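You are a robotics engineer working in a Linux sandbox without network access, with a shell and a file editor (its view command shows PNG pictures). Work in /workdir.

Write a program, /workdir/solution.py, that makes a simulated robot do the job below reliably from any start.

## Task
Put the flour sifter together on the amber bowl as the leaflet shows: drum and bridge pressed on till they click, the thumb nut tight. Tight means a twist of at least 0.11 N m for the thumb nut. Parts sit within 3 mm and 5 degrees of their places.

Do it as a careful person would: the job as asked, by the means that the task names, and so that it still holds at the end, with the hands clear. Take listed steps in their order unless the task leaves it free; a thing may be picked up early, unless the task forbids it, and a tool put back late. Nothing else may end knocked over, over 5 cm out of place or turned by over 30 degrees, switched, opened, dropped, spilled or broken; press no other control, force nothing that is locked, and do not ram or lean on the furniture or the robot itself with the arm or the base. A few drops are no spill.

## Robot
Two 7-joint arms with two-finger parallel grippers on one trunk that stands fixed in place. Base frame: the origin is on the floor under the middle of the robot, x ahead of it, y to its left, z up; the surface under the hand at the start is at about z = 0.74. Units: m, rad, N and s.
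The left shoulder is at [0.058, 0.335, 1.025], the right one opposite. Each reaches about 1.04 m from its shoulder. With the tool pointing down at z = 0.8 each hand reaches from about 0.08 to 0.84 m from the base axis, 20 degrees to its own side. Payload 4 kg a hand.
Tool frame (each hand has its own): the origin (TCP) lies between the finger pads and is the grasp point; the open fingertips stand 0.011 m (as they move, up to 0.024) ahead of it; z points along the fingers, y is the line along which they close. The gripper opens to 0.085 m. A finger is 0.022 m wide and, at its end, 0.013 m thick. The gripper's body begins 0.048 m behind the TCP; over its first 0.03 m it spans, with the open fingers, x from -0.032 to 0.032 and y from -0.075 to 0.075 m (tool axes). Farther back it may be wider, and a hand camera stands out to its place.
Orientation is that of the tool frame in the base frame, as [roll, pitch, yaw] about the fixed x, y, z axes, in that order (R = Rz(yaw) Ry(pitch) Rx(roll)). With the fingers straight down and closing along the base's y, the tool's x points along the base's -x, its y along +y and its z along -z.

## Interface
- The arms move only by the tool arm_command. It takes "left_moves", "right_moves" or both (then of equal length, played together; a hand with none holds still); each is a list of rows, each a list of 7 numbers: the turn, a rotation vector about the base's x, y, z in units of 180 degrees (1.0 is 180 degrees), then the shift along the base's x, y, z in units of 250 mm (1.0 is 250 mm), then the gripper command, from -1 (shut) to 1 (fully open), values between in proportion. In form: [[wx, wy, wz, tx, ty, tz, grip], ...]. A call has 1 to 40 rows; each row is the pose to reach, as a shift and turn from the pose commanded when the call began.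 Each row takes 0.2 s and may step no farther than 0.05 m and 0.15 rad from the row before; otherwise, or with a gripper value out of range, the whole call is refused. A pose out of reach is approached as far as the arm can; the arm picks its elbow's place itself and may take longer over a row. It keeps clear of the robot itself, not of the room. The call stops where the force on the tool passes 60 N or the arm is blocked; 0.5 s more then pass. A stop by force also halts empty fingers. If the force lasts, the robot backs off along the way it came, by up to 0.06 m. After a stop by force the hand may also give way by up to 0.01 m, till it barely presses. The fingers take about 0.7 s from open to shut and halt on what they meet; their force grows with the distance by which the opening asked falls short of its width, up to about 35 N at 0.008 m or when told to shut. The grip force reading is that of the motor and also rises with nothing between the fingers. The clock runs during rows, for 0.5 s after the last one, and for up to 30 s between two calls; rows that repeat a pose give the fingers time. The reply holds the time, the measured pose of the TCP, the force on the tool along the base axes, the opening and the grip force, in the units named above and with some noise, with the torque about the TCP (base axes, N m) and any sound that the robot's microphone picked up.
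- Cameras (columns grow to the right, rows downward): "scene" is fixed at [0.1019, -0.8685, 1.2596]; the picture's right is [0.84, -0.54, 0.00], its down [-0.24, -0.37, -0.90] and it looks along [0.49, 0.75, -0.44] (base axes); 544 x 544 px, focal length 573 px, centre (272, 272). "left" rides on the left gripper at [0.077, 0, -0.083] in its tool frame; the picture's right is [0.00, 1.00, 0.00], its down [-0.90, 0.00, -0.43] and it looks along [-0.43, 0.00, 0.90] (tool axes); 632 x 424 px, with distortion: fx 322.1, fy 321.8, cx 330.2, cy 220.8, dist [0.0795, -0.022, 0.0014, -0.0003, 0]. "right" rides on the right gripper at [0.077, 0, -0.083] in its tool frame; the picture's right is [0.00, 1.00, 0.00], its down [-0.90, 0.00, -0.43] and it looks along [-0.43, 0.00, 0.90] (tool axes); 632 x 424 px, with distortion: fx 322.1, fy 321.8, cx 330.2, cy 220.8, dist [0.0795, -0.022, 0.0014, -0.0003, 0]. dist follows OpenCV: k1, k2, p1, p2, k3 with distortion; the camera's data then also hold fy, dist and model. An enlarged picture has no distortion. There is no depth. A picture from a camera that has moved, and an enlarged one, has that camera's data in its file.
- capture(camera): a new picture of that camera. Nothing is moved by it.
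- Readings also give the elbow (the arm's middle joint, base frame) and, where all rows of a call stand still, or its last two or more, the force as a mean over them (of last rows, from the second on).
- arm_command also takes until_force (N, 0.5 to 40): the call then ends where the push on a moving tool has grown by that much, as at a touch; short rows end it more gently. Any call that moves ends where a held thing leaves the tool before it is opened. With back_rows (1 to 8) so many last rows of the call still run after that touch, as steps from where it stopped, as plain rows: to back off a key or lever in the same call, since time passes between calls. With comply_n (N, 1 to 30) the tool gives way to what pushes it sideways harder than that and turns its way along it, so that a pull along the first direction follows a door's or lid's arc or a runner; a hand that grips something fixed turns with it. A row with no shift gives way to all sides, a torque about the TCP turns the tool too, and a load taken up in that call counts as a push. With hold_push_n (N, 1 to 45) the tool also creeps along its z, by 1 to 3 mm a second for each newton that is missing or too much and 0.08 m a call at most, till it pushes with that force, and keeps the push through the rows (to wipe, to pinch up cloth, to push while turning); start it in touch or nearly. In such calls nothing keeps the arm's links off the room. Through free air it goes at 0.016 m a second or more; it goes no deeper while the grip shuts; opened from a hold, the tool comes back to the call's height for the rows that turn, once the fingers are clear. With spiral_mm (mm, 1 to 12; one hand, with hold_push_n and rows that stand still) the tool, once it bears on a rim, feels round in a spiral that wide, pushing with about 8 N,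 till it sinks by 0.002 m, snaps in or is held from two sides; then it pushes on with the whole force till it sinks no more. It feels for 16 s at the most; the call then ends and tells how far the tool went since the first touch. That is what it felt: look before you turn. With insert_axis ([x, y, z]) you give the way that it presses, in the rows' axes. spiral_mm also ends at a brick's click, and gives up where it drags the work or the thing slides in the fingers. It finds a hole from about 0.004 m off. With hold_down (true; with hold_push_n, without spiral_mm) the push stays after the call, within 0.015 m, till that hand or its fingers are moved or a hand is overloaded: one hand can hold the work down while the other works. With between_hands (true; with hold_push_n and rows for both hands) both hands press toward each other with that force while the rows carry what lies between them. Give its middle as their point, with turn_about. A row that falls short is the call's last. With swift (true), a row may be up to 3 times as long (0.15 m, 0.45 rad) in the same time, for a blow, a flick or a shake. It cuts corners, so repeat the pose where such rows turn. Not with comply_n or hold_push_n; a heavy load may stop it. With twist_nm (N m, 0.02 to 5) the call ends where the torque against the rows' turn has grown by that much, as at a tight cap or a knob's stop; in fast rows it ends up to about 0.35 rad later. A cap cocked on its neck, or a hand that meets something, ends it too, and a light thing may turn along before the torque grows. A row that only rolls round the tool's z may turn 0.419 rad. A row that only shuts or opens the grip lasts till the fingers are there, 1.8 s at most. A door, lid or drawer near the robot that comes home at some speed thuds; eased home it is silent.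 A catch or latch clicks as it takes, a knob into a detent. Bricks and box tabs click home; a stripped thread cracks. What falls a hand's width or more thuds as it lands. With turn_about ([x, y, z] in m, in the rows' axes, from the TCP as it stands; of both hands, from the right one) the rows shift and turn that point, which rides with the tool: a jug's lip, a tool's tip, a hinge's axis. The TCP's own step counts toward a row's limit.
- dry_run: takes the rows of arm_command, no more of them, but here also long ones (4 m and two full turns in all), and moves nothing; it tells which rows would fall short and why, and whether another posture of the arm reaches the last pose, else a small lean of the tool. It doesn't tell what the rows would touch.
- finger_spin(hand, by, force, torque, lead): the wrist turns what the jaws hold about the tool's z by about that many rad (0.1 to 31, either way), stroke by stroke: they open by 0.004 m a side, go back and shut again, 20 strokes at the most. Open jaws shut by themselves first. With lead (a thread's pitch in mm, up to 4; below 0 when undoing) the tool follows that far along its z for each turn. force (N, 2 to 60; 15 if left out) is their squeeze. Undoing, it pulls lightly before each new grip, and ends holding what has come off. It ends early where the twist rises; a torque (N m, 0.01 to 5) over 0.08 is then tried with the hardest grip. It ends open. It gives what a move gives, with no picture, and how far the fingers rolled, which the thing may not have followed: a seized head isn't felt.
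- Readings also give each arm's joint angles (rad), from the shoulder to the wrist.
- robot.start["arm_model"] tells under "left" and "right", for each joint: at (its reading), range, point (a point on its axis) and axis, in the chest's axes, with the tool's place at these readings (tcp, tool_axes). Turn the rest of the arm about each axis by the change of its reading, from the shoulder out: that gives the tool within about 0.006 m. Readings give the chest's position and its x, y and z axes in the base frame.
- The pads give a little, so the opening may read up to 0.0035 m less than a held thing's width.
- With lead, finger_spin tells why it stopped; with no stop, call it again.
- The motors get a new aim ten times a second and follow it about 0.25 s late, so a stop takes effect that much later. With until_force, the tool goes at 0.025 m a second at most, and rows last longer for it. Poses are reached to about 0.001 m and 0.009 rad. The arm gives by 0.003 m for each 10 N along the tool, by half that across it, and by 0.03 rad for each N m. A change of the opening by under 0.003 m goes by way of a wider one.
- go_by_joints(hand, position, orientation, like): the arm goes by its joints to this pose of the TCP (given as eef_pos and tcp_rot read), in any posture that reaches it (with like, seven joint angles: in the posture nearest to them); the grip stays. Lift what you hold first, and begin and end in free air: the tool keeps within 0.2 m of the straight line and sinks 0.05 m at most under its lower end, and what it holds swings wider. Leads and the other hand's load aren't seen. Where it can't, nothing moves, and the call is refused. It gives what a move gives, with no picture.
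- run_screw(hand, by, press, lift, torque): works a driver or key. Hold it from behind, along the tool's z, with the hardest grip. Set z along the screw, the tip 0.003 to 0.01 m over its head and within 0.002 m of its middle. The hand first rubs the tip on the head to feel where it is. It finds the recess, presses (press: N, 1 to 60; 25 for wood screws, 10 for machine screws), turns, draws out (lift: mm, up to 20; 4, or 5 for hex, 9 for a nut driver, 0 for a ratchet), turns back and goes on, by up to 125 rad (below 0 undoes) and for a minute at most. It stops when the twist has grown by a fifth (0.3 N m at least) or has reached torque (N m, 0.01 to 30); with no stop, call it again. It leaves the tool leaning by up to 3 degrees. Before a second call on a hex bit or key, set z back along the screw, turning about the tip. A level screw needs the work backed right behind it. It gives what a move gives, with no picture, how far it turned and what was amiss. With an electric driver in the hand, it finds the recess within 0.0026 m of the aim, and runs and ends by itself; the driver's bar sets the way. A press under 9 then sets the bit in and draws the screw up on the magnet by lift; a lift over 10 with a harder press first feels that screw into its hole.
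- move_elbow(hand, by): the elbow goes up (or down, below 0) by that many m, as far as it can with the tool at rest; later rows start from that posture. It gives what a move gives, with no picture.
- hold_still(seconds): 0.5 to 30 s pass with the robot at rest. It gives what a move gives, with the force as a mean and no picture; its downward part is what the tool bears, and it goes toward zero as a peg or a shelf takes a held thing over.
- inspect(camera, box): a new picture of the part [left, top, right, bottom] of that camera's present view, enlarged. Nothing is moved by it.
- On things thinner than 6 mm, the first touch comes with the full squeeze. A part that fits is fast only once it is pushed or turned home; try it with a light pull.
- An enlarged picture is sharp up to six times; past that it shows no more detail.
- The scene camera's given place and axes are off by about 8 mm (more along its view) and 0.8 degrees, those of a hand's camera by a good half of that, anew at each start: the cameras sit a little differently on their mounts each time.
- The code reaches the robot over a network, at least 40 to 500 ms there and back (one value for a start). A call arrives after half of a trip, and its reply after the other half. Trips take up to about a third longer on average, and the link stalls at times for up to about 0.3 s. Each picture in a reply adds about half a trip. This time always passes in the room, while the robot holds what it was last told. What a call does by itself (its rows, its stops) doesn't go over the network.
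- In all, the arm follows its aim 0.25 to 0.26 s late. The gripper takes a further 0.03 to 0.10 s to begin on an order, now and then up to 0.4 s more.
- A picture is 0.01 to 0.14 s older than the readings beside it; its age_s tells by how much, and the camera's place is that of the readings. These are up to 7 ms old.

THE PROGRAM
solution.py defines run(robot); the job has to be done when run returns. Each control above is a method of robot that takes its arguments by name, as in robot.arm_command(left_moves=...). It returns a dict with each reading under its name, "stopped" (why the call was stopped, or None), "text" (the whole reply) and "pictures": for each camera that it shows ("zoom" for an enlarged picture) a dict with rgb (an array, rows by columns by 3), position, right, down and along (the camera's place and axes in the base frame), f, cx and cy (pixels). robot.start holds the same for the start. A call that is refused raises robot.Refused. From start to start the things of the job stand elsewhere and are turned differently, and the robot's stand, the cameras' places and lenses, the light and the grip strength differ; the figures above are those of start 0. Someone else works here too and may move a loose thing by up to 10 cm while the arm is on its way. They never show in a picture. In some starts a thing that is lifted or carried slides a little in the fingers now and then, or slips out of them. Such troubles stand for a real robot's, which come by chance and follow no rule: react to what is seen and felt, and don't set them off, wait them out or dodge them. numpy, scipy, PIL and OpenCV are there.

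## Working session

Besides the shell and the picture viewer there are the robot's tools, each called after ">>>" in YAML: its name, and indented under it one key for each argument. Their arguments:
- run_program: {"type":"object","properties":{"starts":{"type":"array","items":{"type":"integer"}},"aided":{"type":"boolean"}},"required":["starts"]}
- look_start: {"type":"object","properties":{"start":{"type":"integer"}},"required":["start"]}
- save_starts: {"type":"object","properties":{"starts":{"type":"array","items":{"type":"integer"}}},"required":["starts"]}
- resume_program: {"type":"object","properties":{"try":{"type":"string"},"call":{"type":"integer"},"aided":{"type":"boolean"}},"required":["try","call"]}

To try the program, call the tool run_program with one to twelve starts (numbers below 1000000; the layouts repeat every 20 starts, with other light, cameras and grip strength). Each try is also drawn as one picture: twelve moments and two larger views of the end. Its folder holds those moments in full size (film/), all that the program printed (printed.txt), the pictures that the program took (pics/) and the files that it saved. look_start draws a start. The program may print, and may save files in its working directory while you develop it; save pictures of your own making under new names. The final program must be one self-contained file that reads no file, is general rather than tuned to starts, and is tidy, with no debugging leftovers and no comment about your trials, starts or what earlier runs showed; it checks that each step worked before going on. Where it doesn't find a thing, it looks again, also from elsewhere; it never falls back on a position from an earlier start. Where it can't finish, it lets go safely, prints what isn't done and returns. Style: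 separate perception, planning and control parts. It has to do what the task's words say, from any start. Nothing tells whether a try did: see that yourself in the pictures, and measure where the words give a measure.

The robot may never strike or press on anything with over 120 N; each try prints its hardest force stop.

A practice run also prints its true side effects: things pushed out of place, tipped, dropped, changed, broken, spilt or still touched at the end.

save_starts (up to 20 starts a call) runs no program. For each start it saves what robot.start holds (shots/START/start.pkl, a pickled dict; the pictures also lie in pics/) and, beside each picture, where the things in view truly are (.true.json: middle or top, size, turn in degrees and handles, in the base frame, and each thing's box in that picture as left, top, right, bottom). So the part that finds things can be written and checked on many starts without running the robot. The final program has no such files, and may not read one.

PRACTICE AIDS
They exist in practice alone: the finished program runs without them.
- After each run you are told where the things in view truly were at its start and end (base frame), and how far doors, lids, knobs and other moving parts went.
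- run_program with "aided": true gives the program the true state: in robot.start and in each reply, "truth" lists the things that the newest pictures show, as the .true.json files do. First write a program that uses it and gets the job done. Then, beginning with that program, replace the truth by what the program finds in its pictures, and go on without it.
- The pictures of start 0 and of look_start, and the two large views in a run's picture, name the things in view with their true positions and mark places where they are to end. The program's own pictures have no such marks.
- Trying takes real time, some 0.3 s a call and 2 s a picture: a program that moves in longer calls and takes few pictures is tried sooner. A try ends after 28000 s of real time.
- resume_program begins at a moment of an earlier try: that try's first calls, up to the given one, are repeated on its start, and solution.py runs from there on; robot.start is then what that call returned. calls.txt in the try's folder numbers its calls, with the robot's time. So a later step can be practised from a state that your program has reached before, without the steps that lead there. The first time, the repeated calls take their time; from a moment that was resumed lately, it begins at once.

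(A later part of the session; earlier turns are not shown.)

```bash
cd /workdir; cat dev/src/0_head.py dev/src/1_geometry.py
```

```text
"""Assemble the flour sifter on the amber bowl.

The file has five parts: geometry (shapes of the parts and of the hand), perception (finding
and measuring parts with the hand cameras), planning (choosing hands, grasps and postures),
control (moving one arm) and the job itself (the leaflet's steps, each with its check).
Poses are 4 x 4 matrices in the base frame. Shapes are written in mm and stored in m.
"""
import re
from collections import namedtuple
from contextlib import suppress
from itertools import dropwhile, islice, product

import cv2
import numpy as np
from scipy.optimize import least_squares
from scipy.spatial.transform import Rotation

# ======================================================================================
# Geometry
# ======================================================================================

MM = 1e-3
DEG = np.pi / 180
TABLE = 0.74
TRAY_FLOOR = 4 * MM
TRAY_RIM = 12 * MM


def shift(x=0.0, y=0.0, z=0.0):
    pose = np.eye(4)
    pose[:3, 3] = x, y, z
    return pose


def turn(x=0.0, y=0.0, z=0.0):
    pose = np.eye(4)
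    pose[:3, :3] = Rotation.from_rotvec([x, y, z]).as_matrix()
    return pose


def twist(six):
    return shift(*six[:3]) @ turn(*six[3:])


def inverse(pose):
    return np.linalg.inv(pose)


def carry(pose, points):
    return np.asarray(points) @ pose[:3, :3].T + pose[:3, 3]


def place_of(pose):
    return pose[:3, 3].copy()


def yaw_of(pose):
    return np.arctan2(pose[1, 0], pose[0, 0])


def tilt_of(pose):
    return np.arccos(np.clip(pose[2, 2], -1, 1))


def tipped(pose):
    return tilt_of(pose) > 30 * DEG


def upright(place, yaw=0.0):
    return shift(*place) @ turn(z=yaw)


def rotation_between(start, end):
    return Rotation.from_matrix(end[:3, :3] @ start[:3, :3].T).as_rotvec()


def wrap(angle, period=2 * np.pi):
    return (angle + period / 2) % period - period / 2


def apart(first, second):
    """Horizontal distance between two poses."""
    return np.linalg.norm(first[:2, 3] - second[:2, 3])


DOWN = turn(y=np.pi)
CAMERA_TILT = 25.5 * DEG
CAMERA_IN_TOOL = shift(76.9 * MM, 0, -83.3 * MM) @ turn(y=-CAMERA_TILT) @ turn(z=np.pi / 2)


def corner_distance(*excess):
    outside = np.sqrt(sum(np.maximum(e, 0) ** 2 for e in excess))
    return outside + np.minimum(np.maximum.reduce(excess), 0)


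class Tube:
    """An upright tube, or a rod if its inner radius is 0."""

    def __init__(self, inner, outer, low, high, x=0):
        self.inner = inner * MM if inner else -1.0
        self.outer, self.low, self.high, self.x = outer * MM, low * MM, high * MM, x * MM

    def distance(self, points):
        radius, z = np.hypot(points[..., 0] - self.x, points[..., 1]), points[..., 2]
        return corner_distance(np.maximum(radius - self.outer, self.inner - radius),
                               np.maximum(self.low - z, z - self.high))


class Block:
    """A box given by its ranges along x, y and z."""

    def __init__(self, *ranges):
        self.low, self.high = np.sort(ranges).T * MM

    def distance(self, points):
        excess = np.maximum(self.low - points, points - self.high)
        return corner_distance(*np.moveaxis(excess, -1, 0))

    def grid(self, spacing):
        axes = [np.linspace(a, b, int((b - a) / spacing) + 2) for a, b in zip(self.low, self.high)]
        return np.stack(np.meshgrid(*axes), -1).reshape(-1, 3)


def arc(radius, z, start=0, end=360, x=0):
    angles = np.linspace(start, end, max(int(abs(end - start) / 2), 8) + 1) * DEG
    return np.column_stack([x + radius * np.cos(angles), radius * np.sin(angles),
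                            np.full(len(angles), z)])


def line(*corners):
    return np.array(corners, float)


def with_turns(curves, count):
    """The curves and their copies, turned evenly about z."""
    return [carry(turn(z=2 * np.pi * k / count), curve) for k in range(count) for curve in curves]


def sample_curves(curves, spacing):
    """Evenly spaced points on polylines (mm), and the unit tangents there."""
    points, tangents = [], []
    for curve in curves:
        run = np.r_[0, np.cumsum(np.linalg.norm(np.diff(curve, axis=0), axis=1))]
        count = max(int(run[-1] / spacing), 2)
        at = (np.arange(count) + 0.5) * run[-1] / count
        before, after = (np.column_stack([np.interp(at + d, run, c) for c in curve.T])
                         for d in (-0.1, 0.1))
        points.append((before + after) / 2 * MM)
        tangents.append((after - before) / np.linalg.norm(after - before, axis=1)[:, None])
    return np.vstack(points), np.vstack(tangents)


def unobstructed(eye, points, distance):
    """Which points are seen from the eye, past a volume given by its distance function."""
    rays = eye - points
    rays /= np.linalg.norm(rays, axis=1)[:, None]
    steps = np.r_[np.arange(0.7, 12, 1.2), np.arange(12, 130, 2.2)] * MM
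    probes = (points[:, None] + steps[:, None] * rays[:, None]).astype(np.float32)
    return distance(probes).min(1) > -0.2 * MM


class Shape:
    """What is known of a thing. Its origin is the middle of its foot, z points up.

    solids, cuts: its volume. edges: its sharp edges. rounds: tubes whose flanks show as outlines.
    outline: the edges at about one height by which it is searched for. period: its symmetry
    about z (0 if round).
    """

    def __init__(self, name, colour, period, solids, outline=(), edges=(), rounds=(), cuts=(),
                 spacing=2.0):
        self.name, self.colour, self.period = name, colour, period
        self.solids, self.cuts, self.rounds = solids, cuts, rounds
        self.outline, self.spacing = outline, spacing
        self.points, self.tangents = sample_curves([*outline, *edges], spacing)
        self.middle = (self.points.min(0) + self.points.max(0)) / 2
        self.radius = np.linalg.norm(self.points[:, :2], axis=1).max()
        self.height = max(np.max(solid.high if isinstance(solid, Tube) else solid.high[2])
                          for solid in solids)

    def distance(self, points):
        gap = np.minimum.reduce([solid.distance(points) for solid in self.solids])
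        return np.maximum.reduce([gap, *(-cut.distance(points) for cut in self.cuts)])

    def edges_from(self, eye):
        """Edge points and tangents for an eye at this place in the shape's frame."""
        points, tangents = [self.points], [self.tangents]
        for tube in self.rounds:
            away = eye[:2] - (tube.x, 0)
            if np.linalg.norm(away) < 1.5 * tube.outer:
                continue
            heights = np.arange(tube.low, tube.high, self.spacing * MM)
            for side in (-1, 1):
                angle = np.arctan2(away[1], away[0]) + side * np.arccos(
                    tube.outer / np.linalg.norm(away))
                foot = tube.x + tube.outer * np.cos(angle), tube.outer * np.sin(angle), 0
                points.append(foot + np.outer(heights, (0, 0, 1)))
                tangents.append(np.tile((0.0, 0.0, 1.0), (len(heights), 1)))
        return np.vstack(points), np.vstack(tangents)

    def plan(self, rest):
        """Points and tangents of the level edges that show from above, at this resting pose."""
        if not tipped(rest):
            return sample_curves(self.outline, 1.0)
        eye = carry(inverse(rest), (0, 0, 1))
        points, tangents = self.edges_from(eye)
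        shown = (abs(tangents @ rest[2, :3]) < 0.6) & unobstructed(eye, points, self.distance)
        return carry(rest, points[shown]), tangents[shown] @ rest[:3, :3].T


BOWL = Shape(
    "bowl", "amber", 0, [Tube(57, 60, 0, 60)],
    outline=[arc(60, 60)], edges=[arc(57, 60)], rounds=[Tube(0, 60, 3, 58)], spacing=2.5)

COLLAR = Shape(
    "collar", "blue", 0, [Tube(60.6, 64.3, 10, 25.5), Tube(50, 64, 10, 13), Tube(50, 56, 1, 10)],
    outline=[arc(64.4, 26.75)],
    edges=[arc(49.92, 13), arc(60.5, 25.5), arc(64.4, 10.3)], spacing=2.5)

MESH = Shape(
    "mesh disc", "grey", 0, [Tube(0, 60, 0, 2.5), Tube(0, 6, 0, 18)],
    outline=[arc(60.2, 2.5), arc(52.6, 2.7)], rounds=[Tube(0, 6, 5, 18)], spacing=2.0)

DRUM = Shape(
    "drum", "blue", 2 * np.pi, [Tube(56.5, 60, 0, 62), Block((-4.2, 4.2), (59, 95), (50, 57)),
                                Block((-4.2, 4.2), (88, 95), (19, 57))],
    cuts=[Block((-70, 70), (-10.5, 10.5), (54.4, 70))],
    outline=with_turns([arc(59.92, 62, 10.1, 169.9), arc(56.5, 62, 10.7, 169.3)], 2)
    + [line((x, 62, 54), (x, 84, 54)) for x in (-4.4, 4.4)],
    edges=with_turns([line((59.1, y, 55), (59.1, y, 62), (55.5, y, 62), (55.5, y, 55))
                      for y in (-10.5, 10.5)] + [arc(r, 54.4, -10, 10) for r in (56.5, 60)], 2)
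    + [arc(59.9, 1.2), arc(56.6, 0.7)], rounds=[Tube(0, 60, 3, 55)], spacing=2.5)
HANDLE = np.linspace((0, 70, 54), (0, 92, 52), 8) * MM  # along the top of the drum's handle

PADDLE = Shape(
    "paddle", "white", np.pi / 2,
    [Tube(0, 10.5, 0, 20), Tube(0, 5, 0, 71), Block((-3.5, 3.5), (-3.5, 3.5), (70, 81)),
     Tube(0, 2.8, 80, 91), Block((-52, 52), (-1.4, 1.4), (1, 12.5)),
     Block((-1.4, 1.4), (-52, 52), (1, 12.5))],
    outline=with_turns([line((12, -1.4, 12.5), (52, -1.4, 12.5), (52, 1.4, 12.5),
                             (12, 1.4, 12.5))], 4),
    edges=with_turns([line((12, y, 1), (52, y, 1), (52, y, 12)) for y in (-1.4, 1.4)], 4)
    + [arc(10.4, 20.7), arc(5, 71)],
    rounds=[Tube(0, 10.5, 2, 20), Tube(0, 5, 26, 71), Tube(0, 2.9, 82, 90)], spacing=1.5)

BRIDGE = Shape(
    "bridge", "white", np.pi,
    [Block((-66, 66), (-10, 10), (7.4, 13.7)), Tube(0, 14, 7.4, 21),
     Block((-66, -62), (-10, 10), (0, 8)), Block((62, 66), (-10, 10), (0, 8))],
    cuts=[Tube(0, 5.4, 0, 30)],
    outline=with_turns([line((11, -10, 13.9), (66, -10, 13.9), (66, 10, 13.9), (11, 10, 13.9))], 2),
    edges=with_turns([line((11, y, 7.4), (62, y, 7.4), (62, y, 0), (66, y, 0), (66, y, 13))
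                      for y in (-10, 10)] + [line((66, -10, 0), (66, 10, 0))], 2)
    + [arc(14.05, 21.4), arc(5.55, 22)], rounds=[Tube(0, 14, 8, 21)], spacing=1.5)

CRANK_THROW = 50 * MM
CRANK = Shape(
    "crank", "red", 2 * np.pi,
    [Block((0, 50), (-10, 10), (0, 10)), Tube(0, 10, 0, 10), Tube(0, 9.4, 0, 10, x=50),
     Tube(0, 9, 10, 34, x=50), Tube(0, 5, 30, 37, x=50)],
    cuts=[Block((-3.9, 3.9), (-3.9, 3.9), (-1, 11))],
    outline=[line((0, y, 10), (48, y, 10)) for y in (-10, 10)] + [arc(10, 10, 90, 270)]
    + with_turns([line((3.9, -3.9, 10), (3.9, 3.9, 10))], 4),
    edges=[line((0, y, 0), (48, y, 0)) for y in (-10, 10)] + [arc(10, 0, 90, 270)]
    + [arc(9.8, z, -80, 80, x=50) for z in (0, 10)],
    rounds=[Tube(0, 9, 15, 33, x=50)], spacing=1.0)

COUNTERSINK = 4.35  # radius of the bore's mouth in the nut's foot
NUT = Shape(
    "thumb nut", "black", 0, [Tube(3.3, 12.6, 2, 12), Tube(3.4, 11, 0, 13.7)],
    outline=[arc(12.95, 12), arc(3.4, 13.6)],
    edges=[arc(11, 14), arc(12.95, 2), arc(COUNTERSINK, 0)],
    rounds=[Tube(0, 13, 3, 12)], spacing=0.7)

# How the small parts may come to lie when they fall.
STANDING = np.eye(4)
TIPPED = {CRANK: [shift(z=10 * MM) @ turn(x=angle * DEG) for angle in (92, -92, 62, -62)],
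          NUT: [shift(z=13 * MM) @ turn(x=90 * DEG) @ shift(z=-7 * MM)]}
END_OVER_END = shift(z=14 * MM) @ turn(x=np.pi)  # the nut upside down

TRAY = Shape(
    "tray", "grey", np.pi, [Block((-170, 170), (-140, 140), (0, 12))],
    cuts=[Block((-161, 161), (-131, 131), (4, 20))],
    outline=with_turns([line((170, -122, 10), (170, 122, 10)),
                        line((-152, 140, 10), (152, 140, 10))], 2), spacing=5.0)

FULL_OPENING = 0.085


def finger_length(width):
    """How far the fingertips stand ahead of the TCP at this opening."""
    return np.interp(width, [0, 0.03, 0.05, 0.07, 0.085], [0.024, 0.0235, 0.021, 0.0165, 0.011])


def hand_blocks(width):
    """The hand at this opening, in the tool's frame: first the two fingers, then the rest."""
    half, tip = width / 2 / MM, finger_length(width) / MM
    fingers = [Block((-11, 11), (s * half, s * (half + 13)), (tip - 40, tip)) for s in (-1, 1)]
    links = [Block((-18, 18), (s * (half - 1), s * (half + 32)), (tip - 58, tip - 39))
             for s in (-1, 1)]
    return fingers + links + [Block((-20, 20), (-76, 76), (-95, -34)),
                              Block((-58, 40), (-40, 40), (-340, -85)),
                              Block((40, 98), (-22, 22), (-125, -86)),
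                              Block((30, 76), (-46, 46), (-166, -134))]
```

```bash
cd /workdir; cat dev/src/2_perception.py
```

```text
# ======================================================================================
# Perception
# ======================================================================================

Fit = namedtuple("Fit", "pose support colour")
Trace = namedtuple("Trace", "view points pixels normals response")
PROFILE_STEP = 0.5
INDEPENDENT_POINTS = 60
CLEAR_FIT = 0.82  # a merit that no other place or thing comes up to


def ramp(value, low, high):
    return np.clip((value - low) / (high - low), 0, 1)


def colour_share(colour, rgb, usual):
    """How well each pixel suits a part's colour, from 0 to 1; usual is the scene's brightness."""
    red, green, blue = np.moveaxis(rgb.astype(np.float32) + 8, -1, 0)
    light = (red + green + blue) / 3 / usual
    neutral = ramp(abs(red - blue) / np.maximum(red, blue), 0.42, 0.27)
    if colour == "blue":
        return ramp(1 - np.maximum(red, green) / blue, 0.12, 0.3)
    if colour == "red":
        return ramp(1 - green / red, 0.25, 0.45) * ramp((green - blue) / red, 0.2, 0.1)
    if colour == "amber":
        return ramp(1 - blue / red, 0.3, 0.55) * ramp((green - blue) / red, 0.03, 0.12)
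    if colour == "black":
        return neutral * ramp(light, 1.0, 0.65)
    if colour == "white":
        return neutral * ramp(light, 0.5, 0.95)
    return neutral


def gradients(rgb, blur):
    """Colour gradients along the columns and rows, relative to the brightness nearby."""
    image = cv2.GaussianBlur(rgb.astype(np.float32), (0, 0), blur)
    light = 2 * (cv2.GaussianBlur(image.mean(2), (0, 0), 4) + 20)[..., None]
    return [cv2.Sobel(image, -1, dx, 1 - dx, ksize=1) / light for dx in (1, 0)]


def look_up(image, pixels):
    pixels = pixels.astype(np.float32)
    return cv2.remap(image, pixels[..., 0], pixels[..., 1], cv2.INTER_LINEAR)


class View:
    """A picture of a hand camera; mount is how that camera sits off its stated place."""

    def __init__(self, picture, mount, width):
        self.rgb, self.mount = picture["rgb"], mount
        axes = np.column_stack([picture["right"], picture["down"], picture["along"]])
        self.stated = shift(*picture["position"]) @ turn(*Rotation.from_matrix(axes).as_rotvec())
        self.tool = self.stated @ inverse(CAMERA_IN_TOOL)
        self.focal = np.array([picture["f"], picture.get("fy", picture["f"])])
        self.centre = np.array([picture["cx"], picture["cy"]]) - 0.5
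        self.lens = picture.get("dist")
        self.hand = hand_blocks(width)[:5]
        self.usual = np.percentile(self.rgb.mean(2), 60) + 8
        self.slopes = gradients(self.rgb, 0.9)
        self.faint = max(0.012, 2.5 * np.median(np.linalg.norm(self.slopes[0], axis=2)))

    @property
    def camera(self):
        return self.stated @ self.mount

    def project(self, points, mount=None):
        seen = carry(inverse(self.camera if mount is None else self.stated @ mount), points)
        flat = seen[..., :2] / np.maximum(seen[..., 2:], 0.01)
        if self.lens is not None:
            k1, k2, p1, p2 = self.lens[:4]
            x, y = flat[..., 0], flat[..., 1]
            square = np.minimum(x * x + y * y, 2.0)
            flat = flat * (1 + k1 * square + k2 * square ** 2)[..., None] + np.stack(
                [2 * p1 * x * y + p2 * (square + 2 * x * x),
                 2 * p2 * x * y + p1 * (square + 2 * y * y)], -1)
        return flat * self.focal + self.centre

    def shares(self, colour, points):
        """How well the pixels at these points suit a colour."""
        return colour_share(colour, look_up(self.rgb, self.project(points)[None])[0], self.usual)

    def outside(self, *bodies):
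        """A mask of the picture without its border and these convex bodies, given as points."""
        mask = np.zeros(self.rgb.shape[:2], np.uint8)
        mask[3:-3, 3:-3] = 1
        for body in bodies:
            hull = cv2.convexHull(np.clip(self.project(body), -5000, 5000).astype(np.int32))
            cv2.fillConvexPoly(mask, hull, 0)
        return mask

    def sees(self, points, things):
        """Which points lie in the picture, hidden neither by the hand nor by (shape, pose)s."""
        eye, pixels = place_of(self.camera), self.project(points)
        seen = np.all((pixels > 3) & (pixels < np.array(self.rgb.shape[1::-1]) - 4), axis=1)
        volumes = [(shape.distance, pose) for shape, pose in things]
        volumes.append((lambda p: np.minimum.reduce([b.distance(p) for b in self.hand]) - MM,
                        self.tool))
        for distance, pose in volumes:
            if seen.any():
                back = inverse(pose)
                seen[seen] = unobstructed(carry(back, eye), carry(back, points[seen]), distance)
        return seen

    def pixels_per_metre(self, point):
        return self.focal[0] / carry(inverse(self.camera), point)[2]


def trace_edges(view, shape, pose, reach, others=()):
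    """Edge strength along the normal of each visible edge point, up to reach pixels each way."""
    points, tangents = shape.edges_from(carry(inverse(pose), place_of(view.camera)))
    points, tangents = carry(pose, points), tangents @ pose[:3, :3].T
    pixels = view.project(points)
    along = view.project(points + 0.1 * MM * tangents) - pixels
    length = np.linalg.norm(along, axis=1)
    keep = length > 0.03 * MM * view.pixels_per_metre(place_of(pose))
    keep[keep] = view.sees(points[keep], [(shape, pose), *others])
    if keep.sum() < 8:
        return None
    points, pixels, along = points[keep], pixels[keep], along[keep] / length[keep, None]
    normals = along[:, ::-1] * (1, -1)
    offsets = np.arange(-reach, reach + 0.1, PROFILE_STEP)
    probes = pixels[:, None] + offsets[:, None] * normals[:, None]
    du, dv = (sum(look_up(slope, probes + d * along[:, None]) for d in (-1.5, 0, 1.5)) / 3
              for slope in view.slopes)
    across, lengthwise = (np.linalg.norm(du * d[:, None, :1] + dv * d[:, None, 1:], axis=2)
                          for d in (normals, along))
    return Trace(view, points, pixels, normals, np.maximum(across - lengthwise, 0) / view.faint)


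def nearest_peaks(response):
    """For every place on each profile: where its nearest edge lies (px), and how clear it is."""
    before, here, after = response[:, :-2], response[:, 1:-1], response[:, 2:]
    around = cv2.dilate(response.astype(np.float32), np.ones((1, 9), np.uint8))[:, 1:-1]
    peak = (here > before) & (here >= after) & (here > 0.6) & (here > 0.4 * around)
    index = np.arange(here.shape[1])
    exact = index + 0.5 * (before - after) / np.minimum(before - 2 * here + after, -1e-9)
    left = np.maximum.accumulate(np.where(peak, index, -9999), axis=1)
    right = np.minimum.accumulate(np.where(peak, index, 9999)[:, ::-1], axis=1)[:, ::-1]
    pick = np.clip(np.where(index - left <= right - index, left, right), 0, index[-1])
    clarity = np.where(peak, here / (here + 1.5), 0)
    return ((np.take_along_axis(exact, pick, 1) - index[-1] / 2) * PROFILE_STEP,
            np.take_along_axis(clarity, pick, 1))


def best_step(traces, pivot, spread, pull, tries):
    """The twist about pivot that lays the traced points best on edges, and the share that do.

    spread is the twist's likely size; pull is the twist that leads back to the first guess.
    """
    rows, pitch = [], []
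    for trace in traces:
        local = carry(inverse(pivot), trace.points)
        moved = [trace.view.project(carry(pivot @ twist(d), local)) for d in np.eye(6) * 1e-4]
        rows.append(np.column_stack([((m - trace.pixels) * trace.normals).sum(1) for m in moved]))
    rates = np.vstack(rows) * 1e4 * spread
    where, clarity = nearest_peaks(np.vstack([trace.response for trace in traces]))
    each, middle = np.arange(len(rates)), (where.shape[1] - 1) / 2
    home = pull / np.maximum(spread, 1e-9)

    def misses(steps, width, points=each):
        offsets = steps @ rates[points].T
        at = np.clip(np.rint(offsets / PROFILE_STEP + middle), 0, 2 * middle).astype(int)
        miss = where[points, at] - offsets
        return miss, clarity[points, at] * np.exp(-0.5 * (miss / width) ** 2)

    def worth(steps, width, points=each):
        return misses(steps, width, points)[1].mean(1) - 0.002 * ((steps - home) ** 2).sum(1)

    steps, widths = np.zeros((1, 6)), [1.5, 1.0, 0.8, 0.8]
    if tries:
        wide = np.clip(np.median(np.linalg.norm(rates, axis=1)) / 5, 1.5, 6)
        steps = np.vstack([steps, np.random.default_rng(0).normal(size=(tries, 6)) * (spread > 0)])
        steps = steps[np.r_[0, np.argsort(-worth(steps, wide, each[::len(each) // 400 + 1]))[:40]]]
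        widths = [*np.geomspace(wide, 0.9, 8), 0.8, 0.8]
    for width in widths:
        miss, weight = misses(steps, width)
        weighted = weight[..., None] * rates * min(INDEPENDENT_POINTS / len(rates), 1)
        stiffness = weighted.transpose(0, 2, 1) @ rates + 2 * np.eye(6)
        drive = np.einsum("snk,sn->sk", weighted, miss) + 2 * (home - steps)
        steps = steps + np.linalg.solve(stiffness, drive[..., None])[..., 0]
    best = np.argmax(worth(steps, 0.9))
    support = np.mean(misses(steps[best:best + 1], 1.0)[1] > 0.2)
    return steps[best] * spread, support


def colour_match(shape, pose, views):
    """How far the pixels just inside a shape's edges have its colour."""
    inner = (shape.points[::3, None] + 1.2 * MM * np.vstack([np.eye(3), -np.eye(3)])).reshape(-1, 3)
    inner = inner[shape.distance(inner) < -0.3 * MM]
    points = carry(pose, np.vstack([inner, shape.points[::10]]))
    shares = np.hstack([view.shares(shape.colour, points)[view.sees(points, [])] for view in views])
    return shares.mean() if len(shares) else 0.0


def turn_to_handle(drum, views):
    """The drum's pose, turned so that its handle lies on blue pixels outside its wall's outline."""
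    poses = [drum @ turn(z=yaw * DEG) for yaw in range(0, 360, 2)]
    points = np.vstack([carry(pose, HANDLE) for pose in poses])
    wall = carry(drum, np.vstack([arc(65, 0), arc(65, 62)]) * MM)
    total, count = 0.0, 1.0
    for view in views:
        seen = view.sees(points, []) & (look_up(view.outside(wall), view.project(points)[None])[0] > 0)
        total, count = total + seen * view.shares(DRUM.colour, points), count + seen
    scores = (total / count).reshape(len(poses), -1).mean(1)
    return poses[np.argmax(scores + np.roll(scores, 1) + np.roll(scores, -1))]


def fit_shape(shape, guess, views, spread, pivot=None, others=()):
    """The pose near guess at which a shape's edges lie best on those in the views.

    spread: how far it may be off, in mm along and degrees about the axes of pivot, which are
    upright unless given.
    """
    spread = np.array(spread) * np.repeat([MM, DEG], 3)
    if pivot is None:
        pivot = upright(place_of(guess), yaw_of(guess))
        spread[5] *= bool(shape.period) or tipped(guess)
    slack = 2.2 * (spread[:3].max() + spread[3:].max() * shape.radius)
    scale = max(view.pixels_per_metre(place_of(guess)) for view in views)
    total, pose = np.zeros(6), guess
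    for share, tries in ((1, 1500), (0.4, 300), (0, 0)):
        reach = int(np.clip(share * slack * scale, 5, 90))
        traces = [trace for view in views
                  if (trace := trace_edges(view, shape, pose, reach, others))]
        if not traces:
            return Fit(guess, 0.0, 0.0)
        step, support = best_step(traces, pivot, spread, -total, tries)
        total += step
        pose = pivot @ twist(total) @ inverse(pivot) @ guess
    return Fit(pose, support, colour_match(shape, pose, views))


def plan_fields(views, colour, corner, cells, cell, height):
    """Edge directions (as doubled angles) and colour on a level plane, averaged over the views."""
    xs, ys = (corner[k] + cell * np.arange(cells[k]) for k in (0, 1))
    plane = np.stack([*np.meshgrid(xs, ys), np.full((cells[1], cells[0]), height)], -1)
    total, count = np.zeros((cells[1], cells[0], 3), np.float32), 0
    for view in views:
        pixels = view.project(plane)
        free = look_up(view.outside(*(carry(view.tool, b.grid(1.0)) for b in view.hand)), pixels)
        shrink = cell * view.focal[0] / max(view.camera[2, 3] - height, 0.1)
        image = look_up(cv2.GaussianBlur(view.rgb, (0, 0), max(0.3, 0.35 * shrink)), pixels)
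        du, dv = gradients(image, 0.6)
        field = np.stack([(du * du - dv * dv).sum(2), 2 * (du * dv).sum(2)], -1)
        field /= np.linalg.norm(field, axis=2, keepdims=True) + 0.05 ** 2
        free = cv2.erode(free, np.ones((7, 7), np.uint8))
        total += np.dstack([field, colour_share(colour, image, view.usual)]) * free[..., None]
        count = count + free
    return total / np.maximum(count, 1)[..., None].astype(np.float32)


def search_shape(shape, views, middle, half_size, floor, rest=STANDING):
    """Poses of a shape that rests so on the floor of a rectangle, the likeliest first."""
    points, tangents = shape.plan(rest)
    radius = np.linalg.norm(points[:, :2], axis=1).max()
    cell = (3 if radius > 0.058 else 2) * MM
    half = int(radius / cell) + 3
    corner = np.asarray(middle[:2]) - half_size - half * cell
    cells = (2 * (np.asarray(half_size) * np.ones(2) / cell + half)).astype(int) + 1
    fields = plan_fields(views, shape.colour, corner, cells, cell, floor + np.median(points[:, 2]))
    fields = cv2.split(cv2.GaussianBlur(fields, (0, 0), 0.7))
    nearby = (points[:, None] + 1.2 * MM * np.vstack([np.eye(3), -np.eye(3)])).reshape(-1, 3)
    body = nearby[shape.distance(carry(inverse(rest), nearby - (0, 0, 1.6 * MM))) < 0]
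    lengthwise = abs(tangents[:, 0]) > abs(tangents[:, 1])

    def response(field, at, weights, yaw):
        kernel = np.zeros((2 * half + 1, 2 * half + 1), np.float32)
        column, row = np.rint(carry(turn(z=yaw), at)[:, :2] / cell).astype(int).T + half
        np.add.at(kernel, (row, column), weights / len(at))
        return cv2.filter2D(field, -1, kernel, borderType=cv2.BORDER_CONSTANT)

    def edge_score(chosen, yaw):
        doubled = 2 * (np.arctan2(tangents[chosen, 0], -tangents[chosen, 1]) + yaw)
        return np.maximum(response(fields[0], points[chosen], np.cos(doubled), yaw)
                          + response(fields[1], points[chosen], np.sin(doubled), yaw), 0.02)

    best, best_yaw = np.full(cells[::-1], -1.0), np.zeros(cells[::-1])
    period = 2 * np.pi if tipped(rest) else shape.period
    for yaw in np.arange(0, period + 1e-6, np.clip(1.5 * cell / radius, 0.03, 0.1)):
        score = (edge_score(lengthwise, yaw) ** lengthwise.mean()
                 * edge_score(~lengthwise, yaw) ** (1 - lengthwise.mean())
                 * (0.15 + 0.85 * response(fields[2], body, 1.0, yaw)))
        best_yaw[score > best] = yaw
        best = np.maximum(best, score)
    best, best_yaw = best[half:-half, half:-half], best_yaw[half:-half, half:-half]
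    while True:
        row, column = np.unravel_index(np.argmax(best), best.shape)
        place = corner + (np.array([column, row]) + half) * cell
        yield upright((*place, floor), best_yaw[row, column]) @ rest
        cv2.circle(best, (int(column), int(row)), int(0.6 * radius / cell), -1.0, -1)


def trusted(fit):
    return fit.support > 0.5 and fit.colour > 0.15


def merit(fit):
    return fit.support * min(fit.colour / 0.35, 1)


def doubt(guess):
    """How far a rough guess at a loose thing's pose may be off, as a spread for fit_shape."""
    return (4, 4, 2.5, 6, 3, 12) if tipped(guess) else (3, 3, 2, 2.5, 2.5, 4)


def fit_loose(shape, guess, views, others=()):
    """A fit near a rough guess; the drum's turn is first taken from its handle."""
    if shape is DRUM:
        guess = turn_to_handle(guess, views)
    return fit_shape(shape, guess, views, doubt(guess), others=others)


def find_standing(shape, views, middle, half_size, floor):
    """Fits of a standing shape at its likeliest places in a rectangle."""
    fits = []
    for pose in islice(search_shape(shape, views, middle, half_size, floor), 12):
        fits.append(fit_loose(shape, pose, views))
        if len(fits) > 2 and max(map(merit, fits)) > CLEAR_FIT:
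            break
    return fits


def find_fallen(shape, views, middle, floor):
    """The best fit of a small part near a place, whichever way it lies there."""
    poses = [pose for rest in (STANDING, *TIPPED[shape]) for pose in islice(
        search_shape(shape, views, middle, shape.radius + 0.005, floor, rest), 3)]
    return max((fit_loose(shape, pose, views) for pose in poses), key=merit)


def fit_askew(ring, guess, view):
    """A fit in a view whose camera may sit well off its stated place, above all along its axis."""
    fits = []
    for depth in (0, -14 * MM, 14 * MM):
        fits.append(fit_shape(ring, shift(*depth * view.camera[:3, 2]) @ guess, [view],
                              (7, 7, 6, 0.7, 0.7, 4)))
        if merit(fits[-1]) > 0.85:
            break
    return max(fits, key=merit)


def find_ring(views, middle, half_size):
    """The drum or the collar and its rough pose, in views of a camera not yet calibrated."""
    options = []
    for ring in (DRUM, COLLAR):
        pose = next(search_shape(ring, views, middle, half_size, TABLE + 2 * MM))
        if ring is DRUM:
            pose = turn_to_handle(pose, views)
        fits = sorted((fit_askew(ring, pose, view) for view in views), key=merit)[-3:]
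        place = np.median([place_of(fit.pose) for fit in fits], axis=0)
        options.append((sum(map(merit, fits)), ring, upright(place, yaw_of(fits[-1].pose))))
    return max(options, key=lambda option: option[0])[1:]


def fit_held(part, guess, view):
    """A part in the fingers: still about where it was gripped, or where it has slid to."""
    still, slid = (fit_shape(part, guess, [view], spread, pivot=view.tool)
                   for spread in ((0.8, 0.8, 0.3, 0.4, 0.4, 1), (3, 1, 4, 2, 6, 3)))
    return still if still.support > slid.support - 0.05 else slid


def wrong_way_round(nut, view):
    """Whether the nut's top is where this pose has its foot, which shows by the countersink."""
    sees_top = carry(inverse(nut), place_of(view.camera))[2] > NUT.middle[2]

    def edge_strength(radius):
        pixels = view.project(carry(nut, arc(radius, 13.8 * sees_top) * MM))[None]
        return np.median(np.linalg.norm([look_up(s, pixels)[0] for s in view.slopes], axis=(0, 2)))

    return sees_top == (edge_strength(COUNTERSINK) > 2.5 * edge_strength(COUNTERSINK + 1.5))


def solve_mount(sightings):
    """A camera's mount, from (view, place) sightings of one point that stands still.

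    Also gives that point, and the largest miss as a multiple of what is usual.
    """
    seen = [carry(inverse(view.camera), point) for view, point in sightings]
    usual = np.array([0.4, 0.4, 0.8]) * MM

    def misses(x):
        return np.concatenate([(carry(inverse(view.stated @ twist(x[:6])), x[6:]) - point) / usual
                               for (view, _), point in zip(sightings, seen)]
                              + [x[:3] / np.array([4, 4, 8]) / MM, x[3:6] / (0.5 * DEG)])

    x = least_squares(misses, np.r_[np.zeros(6), sightings[0][1]], loss="soft_l1", x_scale=MM).x
    return twist(x[:6]), x[6:], abs(misses(x)[:-6]).max()


def find_mount(ring, pose, views):
    """A camera's mount, from its views of a ring at about this pose; None if they disagree."""
    centre = 0, 0, 0.7 * ring.height
    for _ in range(2):
        fits = [fit_askew(ring, pose, view) for view in views]
        sightings = [(view, carry(fit.pose, centre)) for view, fit in zip(views, fits)
                     if trusted(fit)]
        if len(sightings) < len(views) - 1:
            return None
        mount, point, miss = solve_mount(sightings)
        pose = shift(*point - carry(pose, centre)) @ pose
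        for view in views:
            view.mount = mount
    return mount if miss < 4 else None
```

```bash
cd /workdir; cat dev/src/3_planning.py dev/src/4_control.py
```

```text
# ======================================================================================
# Planning
# ======================================================================================

UPPER_ARM, FOREARM, WRIST_TO_TCP = 0.4208, 0.3143, 0.31
HEADROOM = 1.36  # for the wrist, under the shelf on the wall


def heading(tool):
    """The tool's turn about the vertical, from pointing down with its camera toward the robot."""
    level = tool @ DOWN
    return np.arctan2(level[1, 0] - level[0, 1], level[0, 0] + level[1, 1])


class Posture:
    """An arm with its tool at a pose and its elbow up.

    roll is the last joint's angle, from where the camera faces away from the elbow; it cannot
    pass a half turn. strain is a cost for being near the end of any joint's range, or near the
    trunk, the other arm or the shelf.
    """

    def __init__(self, shoulder, tool, roll=None):
        self.shoulder, self.tool = shoulder, tool
        wrist = carry(tool, (0, 0, -WRIST_TO_TCP))
        reach = wrist - shoulder
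        span = np.linalg.norm(reach)
        ahead = reach / span
        upward = (0, 0, 1) - ahead[2] * ahead
        along = (UPPER_ARM ** 2 - FOREARM ** 2 + span ** 2) / (2 * span)
        elbow = along * ahead + upward / np.linalg.norm(upward) * np.sqrt(
            max(UPPER_ARM ** 2 - along ** 2, 0))
        forearm = (reach - elbow) / np.linalg.norm(reach - elbow)
        x, y, z = forearm @ tool[:3, :3]
        bend = np.arctan2(np.hypot(x, y), z)
        droop = (z * forearm[2] - tool[2, 2]) / np.hypot(*forearm[:2])
        self.bearing = np.arctan2(reach[1], reach[0])
        elbow_ahead = elbow[:2] @ reach[:2] / np.linalg.norm(reach[:2])
        self.roll = np.arctan2(y, x) if roll is None else roll
        self.strain = (100 * max(0.275 - span, span - 0.71, 0)
                       + 1500 * max(0.25 - span, span - 0.727, 0) + 15 * max(0.04 - elbow_ahead, 0)
                       + 20 * max(bend - 1.9, 0.35 - droop, 0) + 3 * max(abs(self.roll) - 2.4, 0)
                       + 30 * max(0.22 - wrist[0], -np.sign(shoulder[1]) * wrist[1] - 0.2, 0)
                       + 300 * max(wrist[2] - HEADROOM, 0))

    def at(self, tool):
        return Posture(self.shoulder, tool)

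    def turn_to(self, other):
        """The turn about the vertical that leads to another posture."""
        expected = other.roll - self.roll + other.bearing - self.bearing
        return expected + wrap(heading(other.tool) - heading(self.tool) - expected)

    def effort(self, *tools):
        """A cost for visiting these poses in turn."""
        postures = [self, *map(self.at, tools)]
        return sum(0.2 * abs(a.turn_to(b)) + b.strain for a, b in zip(postures, postures[1:]))


def plumb(tool):
    """The tool's pose without its lean."""
    return upright(place_of(tool), heading(tool)) @ DOWN


def smooth_path(posture, waypoints, step):
    """Poses through the waypoints, close enough together to be one row each."""
    poses = [posture.tool]
    for end in waypoints:
        start, angle = poses[-1], posture.turn_to(posture.at(end))
        offset = place_of(end) - place_of(start)
        if np.linalg.norm(offset[:2]) < 0.03 and abs(wrap(angle)) < 0.3:
            angle = wrap(angle)
        else:
            posture = posture.at(end)
        lean = rotation_between(start, turn(z=-angle) @ end)
        rows = max(np.linalg.norm(offset) / step, (abs(angle) + np.linalg.norm(lean)) / 0.145)
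        speeds = np.r_[0.5, np.ones(max(int(np.ceil(rows)) - 1, 0)), 0.5]
        for share in np.cumsum(speeds) / speeds.sum():
            pose = turn(z=share * angle) @ turn(*(share * lean)) @ start
            pose[:3, 3] = place_of(start) + share * offset
            poses.append(pose)
    return poses


def hand_points(opening):
    blocks = hand_blocks(opening)
    return np.vstack([block.grid((4 if k < 2 else 9) * MM) for k, block in enumerate(blocks)])


def crowding(points, things):
    """A cost for these points being near, or inside, any of the (shape, pose)s."""
    cost = 0.0
    for shape, pose in things:
        local = carry(inverse(pose), points[points[:, 2] < pose[2, 3] + shape.height + 0.02])
        if len(local):
            gap = shape.distance(local).min() / MM
            cost += 0.25 * max(8 - gap, 0) + 6 * max(2.5 - gap, 0)
    return cost


def overreach(points, back):
    """A cost for reaching into the table, or past the trays' back, where the leaflet leans."""
    heights = points[:, 2] - TABLE
    beyond = points[:, 0] - back - np.tan(30 * DEG) * heights
    return 0.1 * max(beyond.max() / MM + 5, 0) + 5 * max(-heights.min() / MM, 0)


def free_spot(tray, things):
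    """The place about a tray's middle that is farthest from any of the (shape, pose)s."""
    spots = [tray @ shift(x, y, TRAY_FLOOR) for x, y in product((-0.05, 0.05), repeat=2)]
    return place_of(max(spots, key=lambda spot: min(
        apart(spot, pose) - shape.radius for shape, pose in things if shape is not TRAY)))


def skyline(things, places, girth):
    """The top of the tallest thing that may be within girth of any of these places.

    A thing may have been moved since it was seen; one without a pose may be anywhere.
    """
    return max([TABLE + TRAY_RIM] + [
        TABLE + TRAY_FLOOR + shape.height if pose is None else pose[2, 3] + shape.height
        for shape, pose in things if pose is None
        or np.linalg.norm(places[:, :2] - pose[:2, 3], axis=1).min() < shape.radius + girth + 0.1])


def leeway(part, held):
    """The room to leave under a part that is held so: it may slide and droop in the fingers."""
    return 22 * MM + 0.15 * (np.linalg.norm(held[:2, 3]) + part.radius)


def route(start, end, things, hang, girth):
    """Waypoints over the things, for a hand that needs this much room below and around the TCP."""
    level = skyline(things, np.linspace(start[:3, 3], end[:3, 3], 30), girth) + hang
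    up, over = (shift(z=max(level - pose[2, 3], 0)) @ pose for pose in (start, end))
    return [up] * int(level > start[2, 3]) + [over] + [end] * int(level > end[2, 3])


def look_pose(target, distance, yaw, swing=(0, 0, 0)):
    """A tool pose with the camera straight over the target, then swung about it."""
    tool = turn(*swing) @ turn(z=yaw) @ turn(y=CAMERA_TILT - 0.12) @ DOWN
    spot = carry(CAMERA_IN_TOOL @ turn(x=0.12), (0, 0, distance))
    return shift(*(np.asarray(target) - carry(tool, spot))) @ tool


def rank_views(posture, things, back, target, distance, yaw, sideways=0.0, outward=0.0, aside=0.0):
    """Look poses like the one wished for, first those that suit the arm and are in free air.

    sideways and outward: the camera's swing to the left and away, as seen from the shoulder.
    aside: how far the target is to lie off the picture's middle.
    """
    frame = turn(z=np.arctan2(*(target - posture.shoulder)[1::-1]))
    corners = np.vstack([block.grid(1.0) for block in hand_blocks(FULL_OPENING)])
    options = []
    for more, swing, spin, less in product(np.arange(-2, 5) * 0.03, np.arange(-7, 5) / 10,
                                           (0, -0.6, 0.6), (0, 0.6)):
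        tool = look_pose(target, distance + more, yaw + spin,
                         carry(frame, ((less - 1) * sideways, outward + swing, 0))) @ shift(y=aside)
        low = skyline(things, tool[None, :3, 3], 0.11) + 0.05 - tool[2, 3]
        options.append((posture.at(tool).strain + 1000 * max(low, 0)
                        + 10 * overreach(carry(tool, corners), back)
                        + 5 * abs(more) + abs(swing) + abs(spin) + less, tool))
    return [tool for _, tool in sorted(options, key=lambda option: option[0])]


def zoom_box(picture, camera, points):
    """The part of a camera's picture that holds these points."""
    seen = carry(inverse(camera), points)
    pixels = seen[:, :2] / np.maximum(seen[:, 2:], 0.03) * picture["f"] + (picture["cx"], picture["cy"])
    size = np.array(picture["rgb"].shape[1::-1])
    low, high = np.clip([pixels.min(0), pixels.max(0)], 0, size)
    half = np.clip(((high - low + 12) / size).max(), 0.2, 1) * size / 2
    middle = np.clip((low + high) / 2, half, size - half)
    return [int(round(v)) for v in (*(middle - half), *(middle + half))]


def frame_points(shape, pose, margin):
    """Points that enclose a shape with a margin."""
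    around = margin * np.vstack([np.eye(3), -np.eye(3)])
    points = shape.edges_from(np.array([1.0, 0, 1]))[0]
    return carry(pose, (points[::3, None] + around).reshape(-1, 3))


Grasp = namedtuple("Grasp", "tool opening width penalty")


def pinch(x, tip, yaw, width, gap=9, penalty=0.0, leans=(0,), past=0):
    """Grasps from above of a thickness at x, with the fingertips this high (mm and degrees).

    leans: turns about the line of closing. past: how far level fingers would reach beyond x.
    """
    return [Grasp(shift(x * MM) @ turn(z=yaw * DEG)
                  @ shift(-past * np.sin(lean) * MM, 0, (tip + 11 * abs(np.sin(lean))) * MM)
                  @ turn(y=lean) @ DOWN @ shift(z=-finger_length(width * MM)),
                  (width + 2 * gap) * MM, width * MM, penalty + 7 * abs(lean))
            for lean in np.radians(leans)]


def turned(grasps, angles):
    return [grasp._replace(tool=turn(z=angle * DEG) @ grasp.tool)
            for grasp in grasps for angle in angles]


ALL_ROUND = range(0, 360, 15)
LEANS = 0, -14, 14
GRASPS = {
    COLLAR: turned(pinch(62.8, 15.5, -90, 4.5) + pinch(62.8, 15.5, 90, 4.5), ALL_ROUND),
    MESH: turned(pinch(0, 5, 0, 12, leans=LEANS), range(0, 360, 30)),
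    DRUM: turned(pinch(58.2, 40, -90, 4.5) + pinch(58.2, 40, 90, 4.5),
                 [35, 50, 130, 145, *range(210, 331, 15)]),
    PADDLE: turned(pinch(0, 48, 0, 10, leans=LEANS), range(45, 360, 90))
    + turned(pinch(0, 48, 0, 10, penalty=0.6, leans=LEANS), range(0, 360, 90)),
    BRIDGE: turned(pinch(0, 8, 0, 28, leans=LEANS) + pinch(0, 14, 0, 28, penalty=2), (0, 180)),
    CRANK: pinch(22, 2, 0, 20, gap=7, leans=LEANS)
    + pinch(22, 2, 180, 20, gap=7, penalty=0.7, leans=LEANS)
    + [pinch(50, 14, yaw, 18, penalty=3 - np.cos(yaw * DEG))[0] for yaw in ALL_ROUND],
    NUT: turned(pinch(0, 2.5, 0, 26, gap=6) + pinch(0, 9, 0, 26, gap=6, penalty=6), ALL_ROUND),
}
# For a part on its side, and for the nut upside down.
SIDE_GRASPS = {
    CRANK: [grasp for yaw in (-90, 90)
            for grasp in pinch(50, 13, yaw, 18, leans=(-75, 75), past=4)],
    NUT: turned(pinch(0, 0, 90, 26, gap=7, leans=(-75, 75), past=6), (0, 180))}
UPSIDE_DOWN_GRASPS = [grasp._replace(tool=END_OVER_END @ grasp.tool) for grasp in turned(
    pinch(0, 3, 90, 26, gap=6, leans=(-22, 22), past=-3), (0, 180))]
# Fingertips on top of a part, to press it home; and the fingers round the nut on its thread.
PRESSES = {DRUM: turned(pinch(58.2, 62, 0, 0, gap=0), (60, 90, 120, 240, 270, 300)),
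           BRIDGE: turned(pinch(0, 21, 0, 14, gap=0), range(0, 360, 30))}
NUT_HOLDS = turned(pinch(0, 3.5, 0, 26, gap=6), ALL_ROUND)


def rate_grasps(grasps, pose, goals, hover, posture, things, back):
    """Each grasp with its best goal, and a cost for lack of room and for the arm's effort.

    hover: how far above its goal the part is brought first.
    """
    def cramp(hand, tool):
        points = carry(tool, hand)
        return crowding(points, things) + overreach(points, back)

    options = []
    for grasp in grasps:
        hand = np.vstack([hand_points(grasp.opening), hand_points(grasp.width)[:600]])
        tool = pose @ grasp.tool
        efforts = [posture.effort(tool, shift(z=hover) @ goal @ grasp.tool) for goal in goals]
        cost, best = min((efforts[k] + cramp(hand, goals[k] @ grasp.tool), k)
                         for k in np.argsort(efforts)[:6])
        options.append((cost + cramp(hand, tool) + grasp.penalty, grasp, goals[best]))
    return options


def quarter_turn(part, pose):
    """How to turn a fallen part toward upright: grasps, its pose when let go, and then at rest.

    It is let go while it still leans a little, as the hand must keep clear of the table.
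    """
    if tilt_of(pose) > 135 * DEG:
        rest = TIPPED[part][0]
        return UPSIDE_DOWN_GRASPS, shift(z=MM) @ turn(x=12 * DEG) @ rest, rest
    return SIDE_GRASPS[part], shift(z=4 * MM) @ turn(x=np.copysign(20 * DEG, pose[2, 1])), STANDING


def fork_pose(crank):
    """The hand nearly level and in line with the crank, its fingers on either side of the knob."""
    return (crank @ shift(CRANK_THROW - 8 * MM, 0, 23 * MM) @ turn(y=82 * DEG) @ turn(z=np.pi)
            @ DOWN @ shift(z=-finger_length(0.03)))


# ======================================================================================
# Control
# ======================================================================================

GIVE = 0.3 * MM  # how far the arm yields for each newton along the tool
Load = namedtuple("Load", "part pose grasp")  # pose: that of the part in the tool's frame


class Setback(Exception):
    """A step did not go as planned, and may be tried again."""


class Rig:
    """The robot, with its latest readings and the number of latches that it has heard take."""

    def __init__(self, robot):
        self.robot, self.reading, self.latches = robot, robot.start, 0

    def call(self, control, **arguments):
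        try:
            reply = getattr(self.robot, control)(**arguments)
        except self.robot.Refused as refusal:
            raise Setback(f"{control} was refused: {refusal}") from None
        if "time_s" in reply:
            self.reading = reply
        for sounds in re.findall("heard:(.*)", reply["text"]):
            self.latches += sounds.count("snap") + sounds.count("click") - sounds.count("pop")
        return reply


class Arm:
    """Motion, gripper and camera of one arm."""

    def __init__(self, rig, side):
        self.rig, self.side = rig, side
        self.sign = 1 if side == "left" else -1
        chest = np.array(rig.reading["chest position"])
        self.shoulder = chest + rig.reading["arm_model"][side]["point"][1]
        self.mount, self.opening, self.load = np.eye(4), FULL_OPENING, None

    def read(self, name):
        return np.array(self.rig.reading[f"{self.side}_{name}"])

    @property
    def pose(self):
        turned = Rotation.from_euler("xyz", self.read("tcp_rot")).as_rotvec()
        return shift(*self.read("eef_pos")) @ turn(*turned)

    @property
    def width(self):
        return float(self.read("gripper_width"))

    @property
    def holding(self):
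        return bool(self.load) and self.width > min(2 * MM, self.load.grasp.width / 2)

    @property
    def posture(self):
        return Posture(self.shoulder, self.pose, -self.sign * self.read("joint angles")[6])

    def rows(self, start, poses):
        """The argument of a command that leads from start through these poses."""
        rows, last = [], np.zeros(3)
        for pose in poses:
            short = rotation_between(start, pose) / np.pi
            long = short * (1 - 2 / max(np.linalg.norm(short), 1e-9))
            last = min(short, long, key=lambda vector: np.linalg.norm(vector - last))
            rows.append([*last.tolist(), *((place_of(pose) - place_of(start)) / 0.25).tolist(),
                         2 * self.opening / FULL_OPENING - 1])
        return {f"{self.side}_moves": rows}

    def play(self, start, poses, **options):
        """Run through poses given as if the arm stood at start; tells why it stopped, if it did."""
        return self.rig.call("arm_command", **self.rows(start, poses), **options)["stopped"]

    def reaches(self, *waypoints):
        """Whether the arm could go through these waypoints; it does not move."""
        start, *poses = smooth_path(self.posture, waypoints, 0.04)
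        rows = self.rows(start, poses[::-(len(poses) // 30 + 1)][::-1])
        try:
            return "short" not in self.rig.call("dry_run", **rows)["text"]
        except Setback:
            return False

    def move(self, *waypoints, step=0.04):
        """Go through waypoints in free air; tells whether the arm got to the last."""
        poses = smooth_path(self.posture, waypoints, step)
        while len(poses) > 1:
            turned = np.cumsum([np.linalg.norm(rotation_between(a, b))
                                for a, b in zip(poses, poses[1:])])
            count = min(int(np.sum(turned < 3.0)), 40)
            stopped = self.play(poses[0], poses[1:count + 1])
            if stopped:
                raise Setback(f"the {self.side} arm was stopped on its way: {stopped}")
            poses = poses[count:]
            if not self.is_at(poses[0], 8 * MM):
                return False
        return True

    @property
    def tangled(self):
        angles = self.read("joint angles")
        return angles[1] < 0 or abs(angles[[0, 2, 4]]).max() > 2.0

    def untangle(self, pose):
        """Go by the joints to a pose high in free air, with room for each; tells whether it did."""
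        like = [0, 0.5, 0, 1.5, 0, 1.3, float(-self.sign * self.posture.at(pose).roll)]
        angles = Rotation.from_matrix(pose[:3, :3]).as_euler("xyz")
        for _ in range(3):
            with suppress(Setback):
                self.rig.call("go_by_joints", hand=self.side, position=place_of(pose).tolist(),
                              orientation=angles.tolist(), like=like)
                return True
        return False

    def is_at(self, pose, tolerance):
        return (np.linalg.norm(place_of(pose) - place_of(self.pose)) < tolerance
                and np.linalg.norm(rotation_between(self.pose, pose)) * 0.08 < tolerance)

    def settle(self, pose, tolerance=0.8 * MM):
        """Go to a pose nearby, and take up what is left of the miss in level steps."""
        if not self.is_at(pose, tolerance) and not self.move(pose, step=0.01):
            raise Setback(f"the {self.side} arm cannot reach far enough")
        for _ in range(5):
            if apart(pose, self.pose) < tolerance:
                break
            self.slide(0.6 * (place_of(pose) - place_of(self.pose)), 0.01)

    def slide(self, offset, step, **options):
        """Shift in a straight line by steps of this length; tells why it stopped, if it did."""
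        count = int(np.clip(np.ceil(np.linalg.norm(offset) / step), 1, 40))
        poses = [shift(*(np.asarray(offset) * k / count)) for k in range(1, count + 1)]
        return self.play(np.eye(4), poses, **options)

    def rise(self, height, step=0.01):
        return self.slide((0, 0, height), step)

    def lower(self, depth, force, step=MM):
        """Go down until something pushes back with this force; tells whether it did."""
        return bool(self.slide((0, 0, -depth), step, until_force=force))

    def descend(self, height):
        """Go straight down to this height through what should be free air."""
        if self.pose[2, 3] > height and self.lower(self.pose[2, 3] - height, 4, 3 * MM):
            raise Setback(f"the {self.side} hand met something on its way down")

    def ease(self):
        """Stop pressing down."""
        if self.read("ft_force")[2] > 3:
            self.rise((self.read("ft_force")[2] - 1) * GIVE, MM)

    def push(self, force, rows=10, **options):
        return self.play(np.eye(4), [np.eye(4)] * rows, hold_push_n=force, **options)

    def open(self, opening):
        self.opening = min(opening, FULL_OPENING)
        self.play(np.eye(4), [np.eye(4)] * 2)

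    def shut(self):
        self.open(0.0)

    def screw(self, torque):
        """Run a nut down its thread; tells whether the twist rose to this torque."""
        for _ in range(7):
            stopped = self.rig.call("finger_spin", hand=self.side, by=25, force=15, torque=torque,
                                    lead=1.0)["stopped"]
            if stopped:
                return "torque asked" in stopped
        return False

    def picture(self, points=None):
        """A view of the hand camera: all of it, or enlarged round these points."""
        if points is None:
            picture = self.rig.call("capture", camera=self.side)["pictures"][self.side]
        else:
            whole = self.rig.robot.start["pictures"][self.side]
            box = zoom_box(whole, self.pose @ CAMERA_IN_TOOL @ self.mount, points)
            picture = self.rig.call("inspect", camera=self.side, box=box)["pictures"]["zoom"]
        return View(picture, self.mount, self.width)
```

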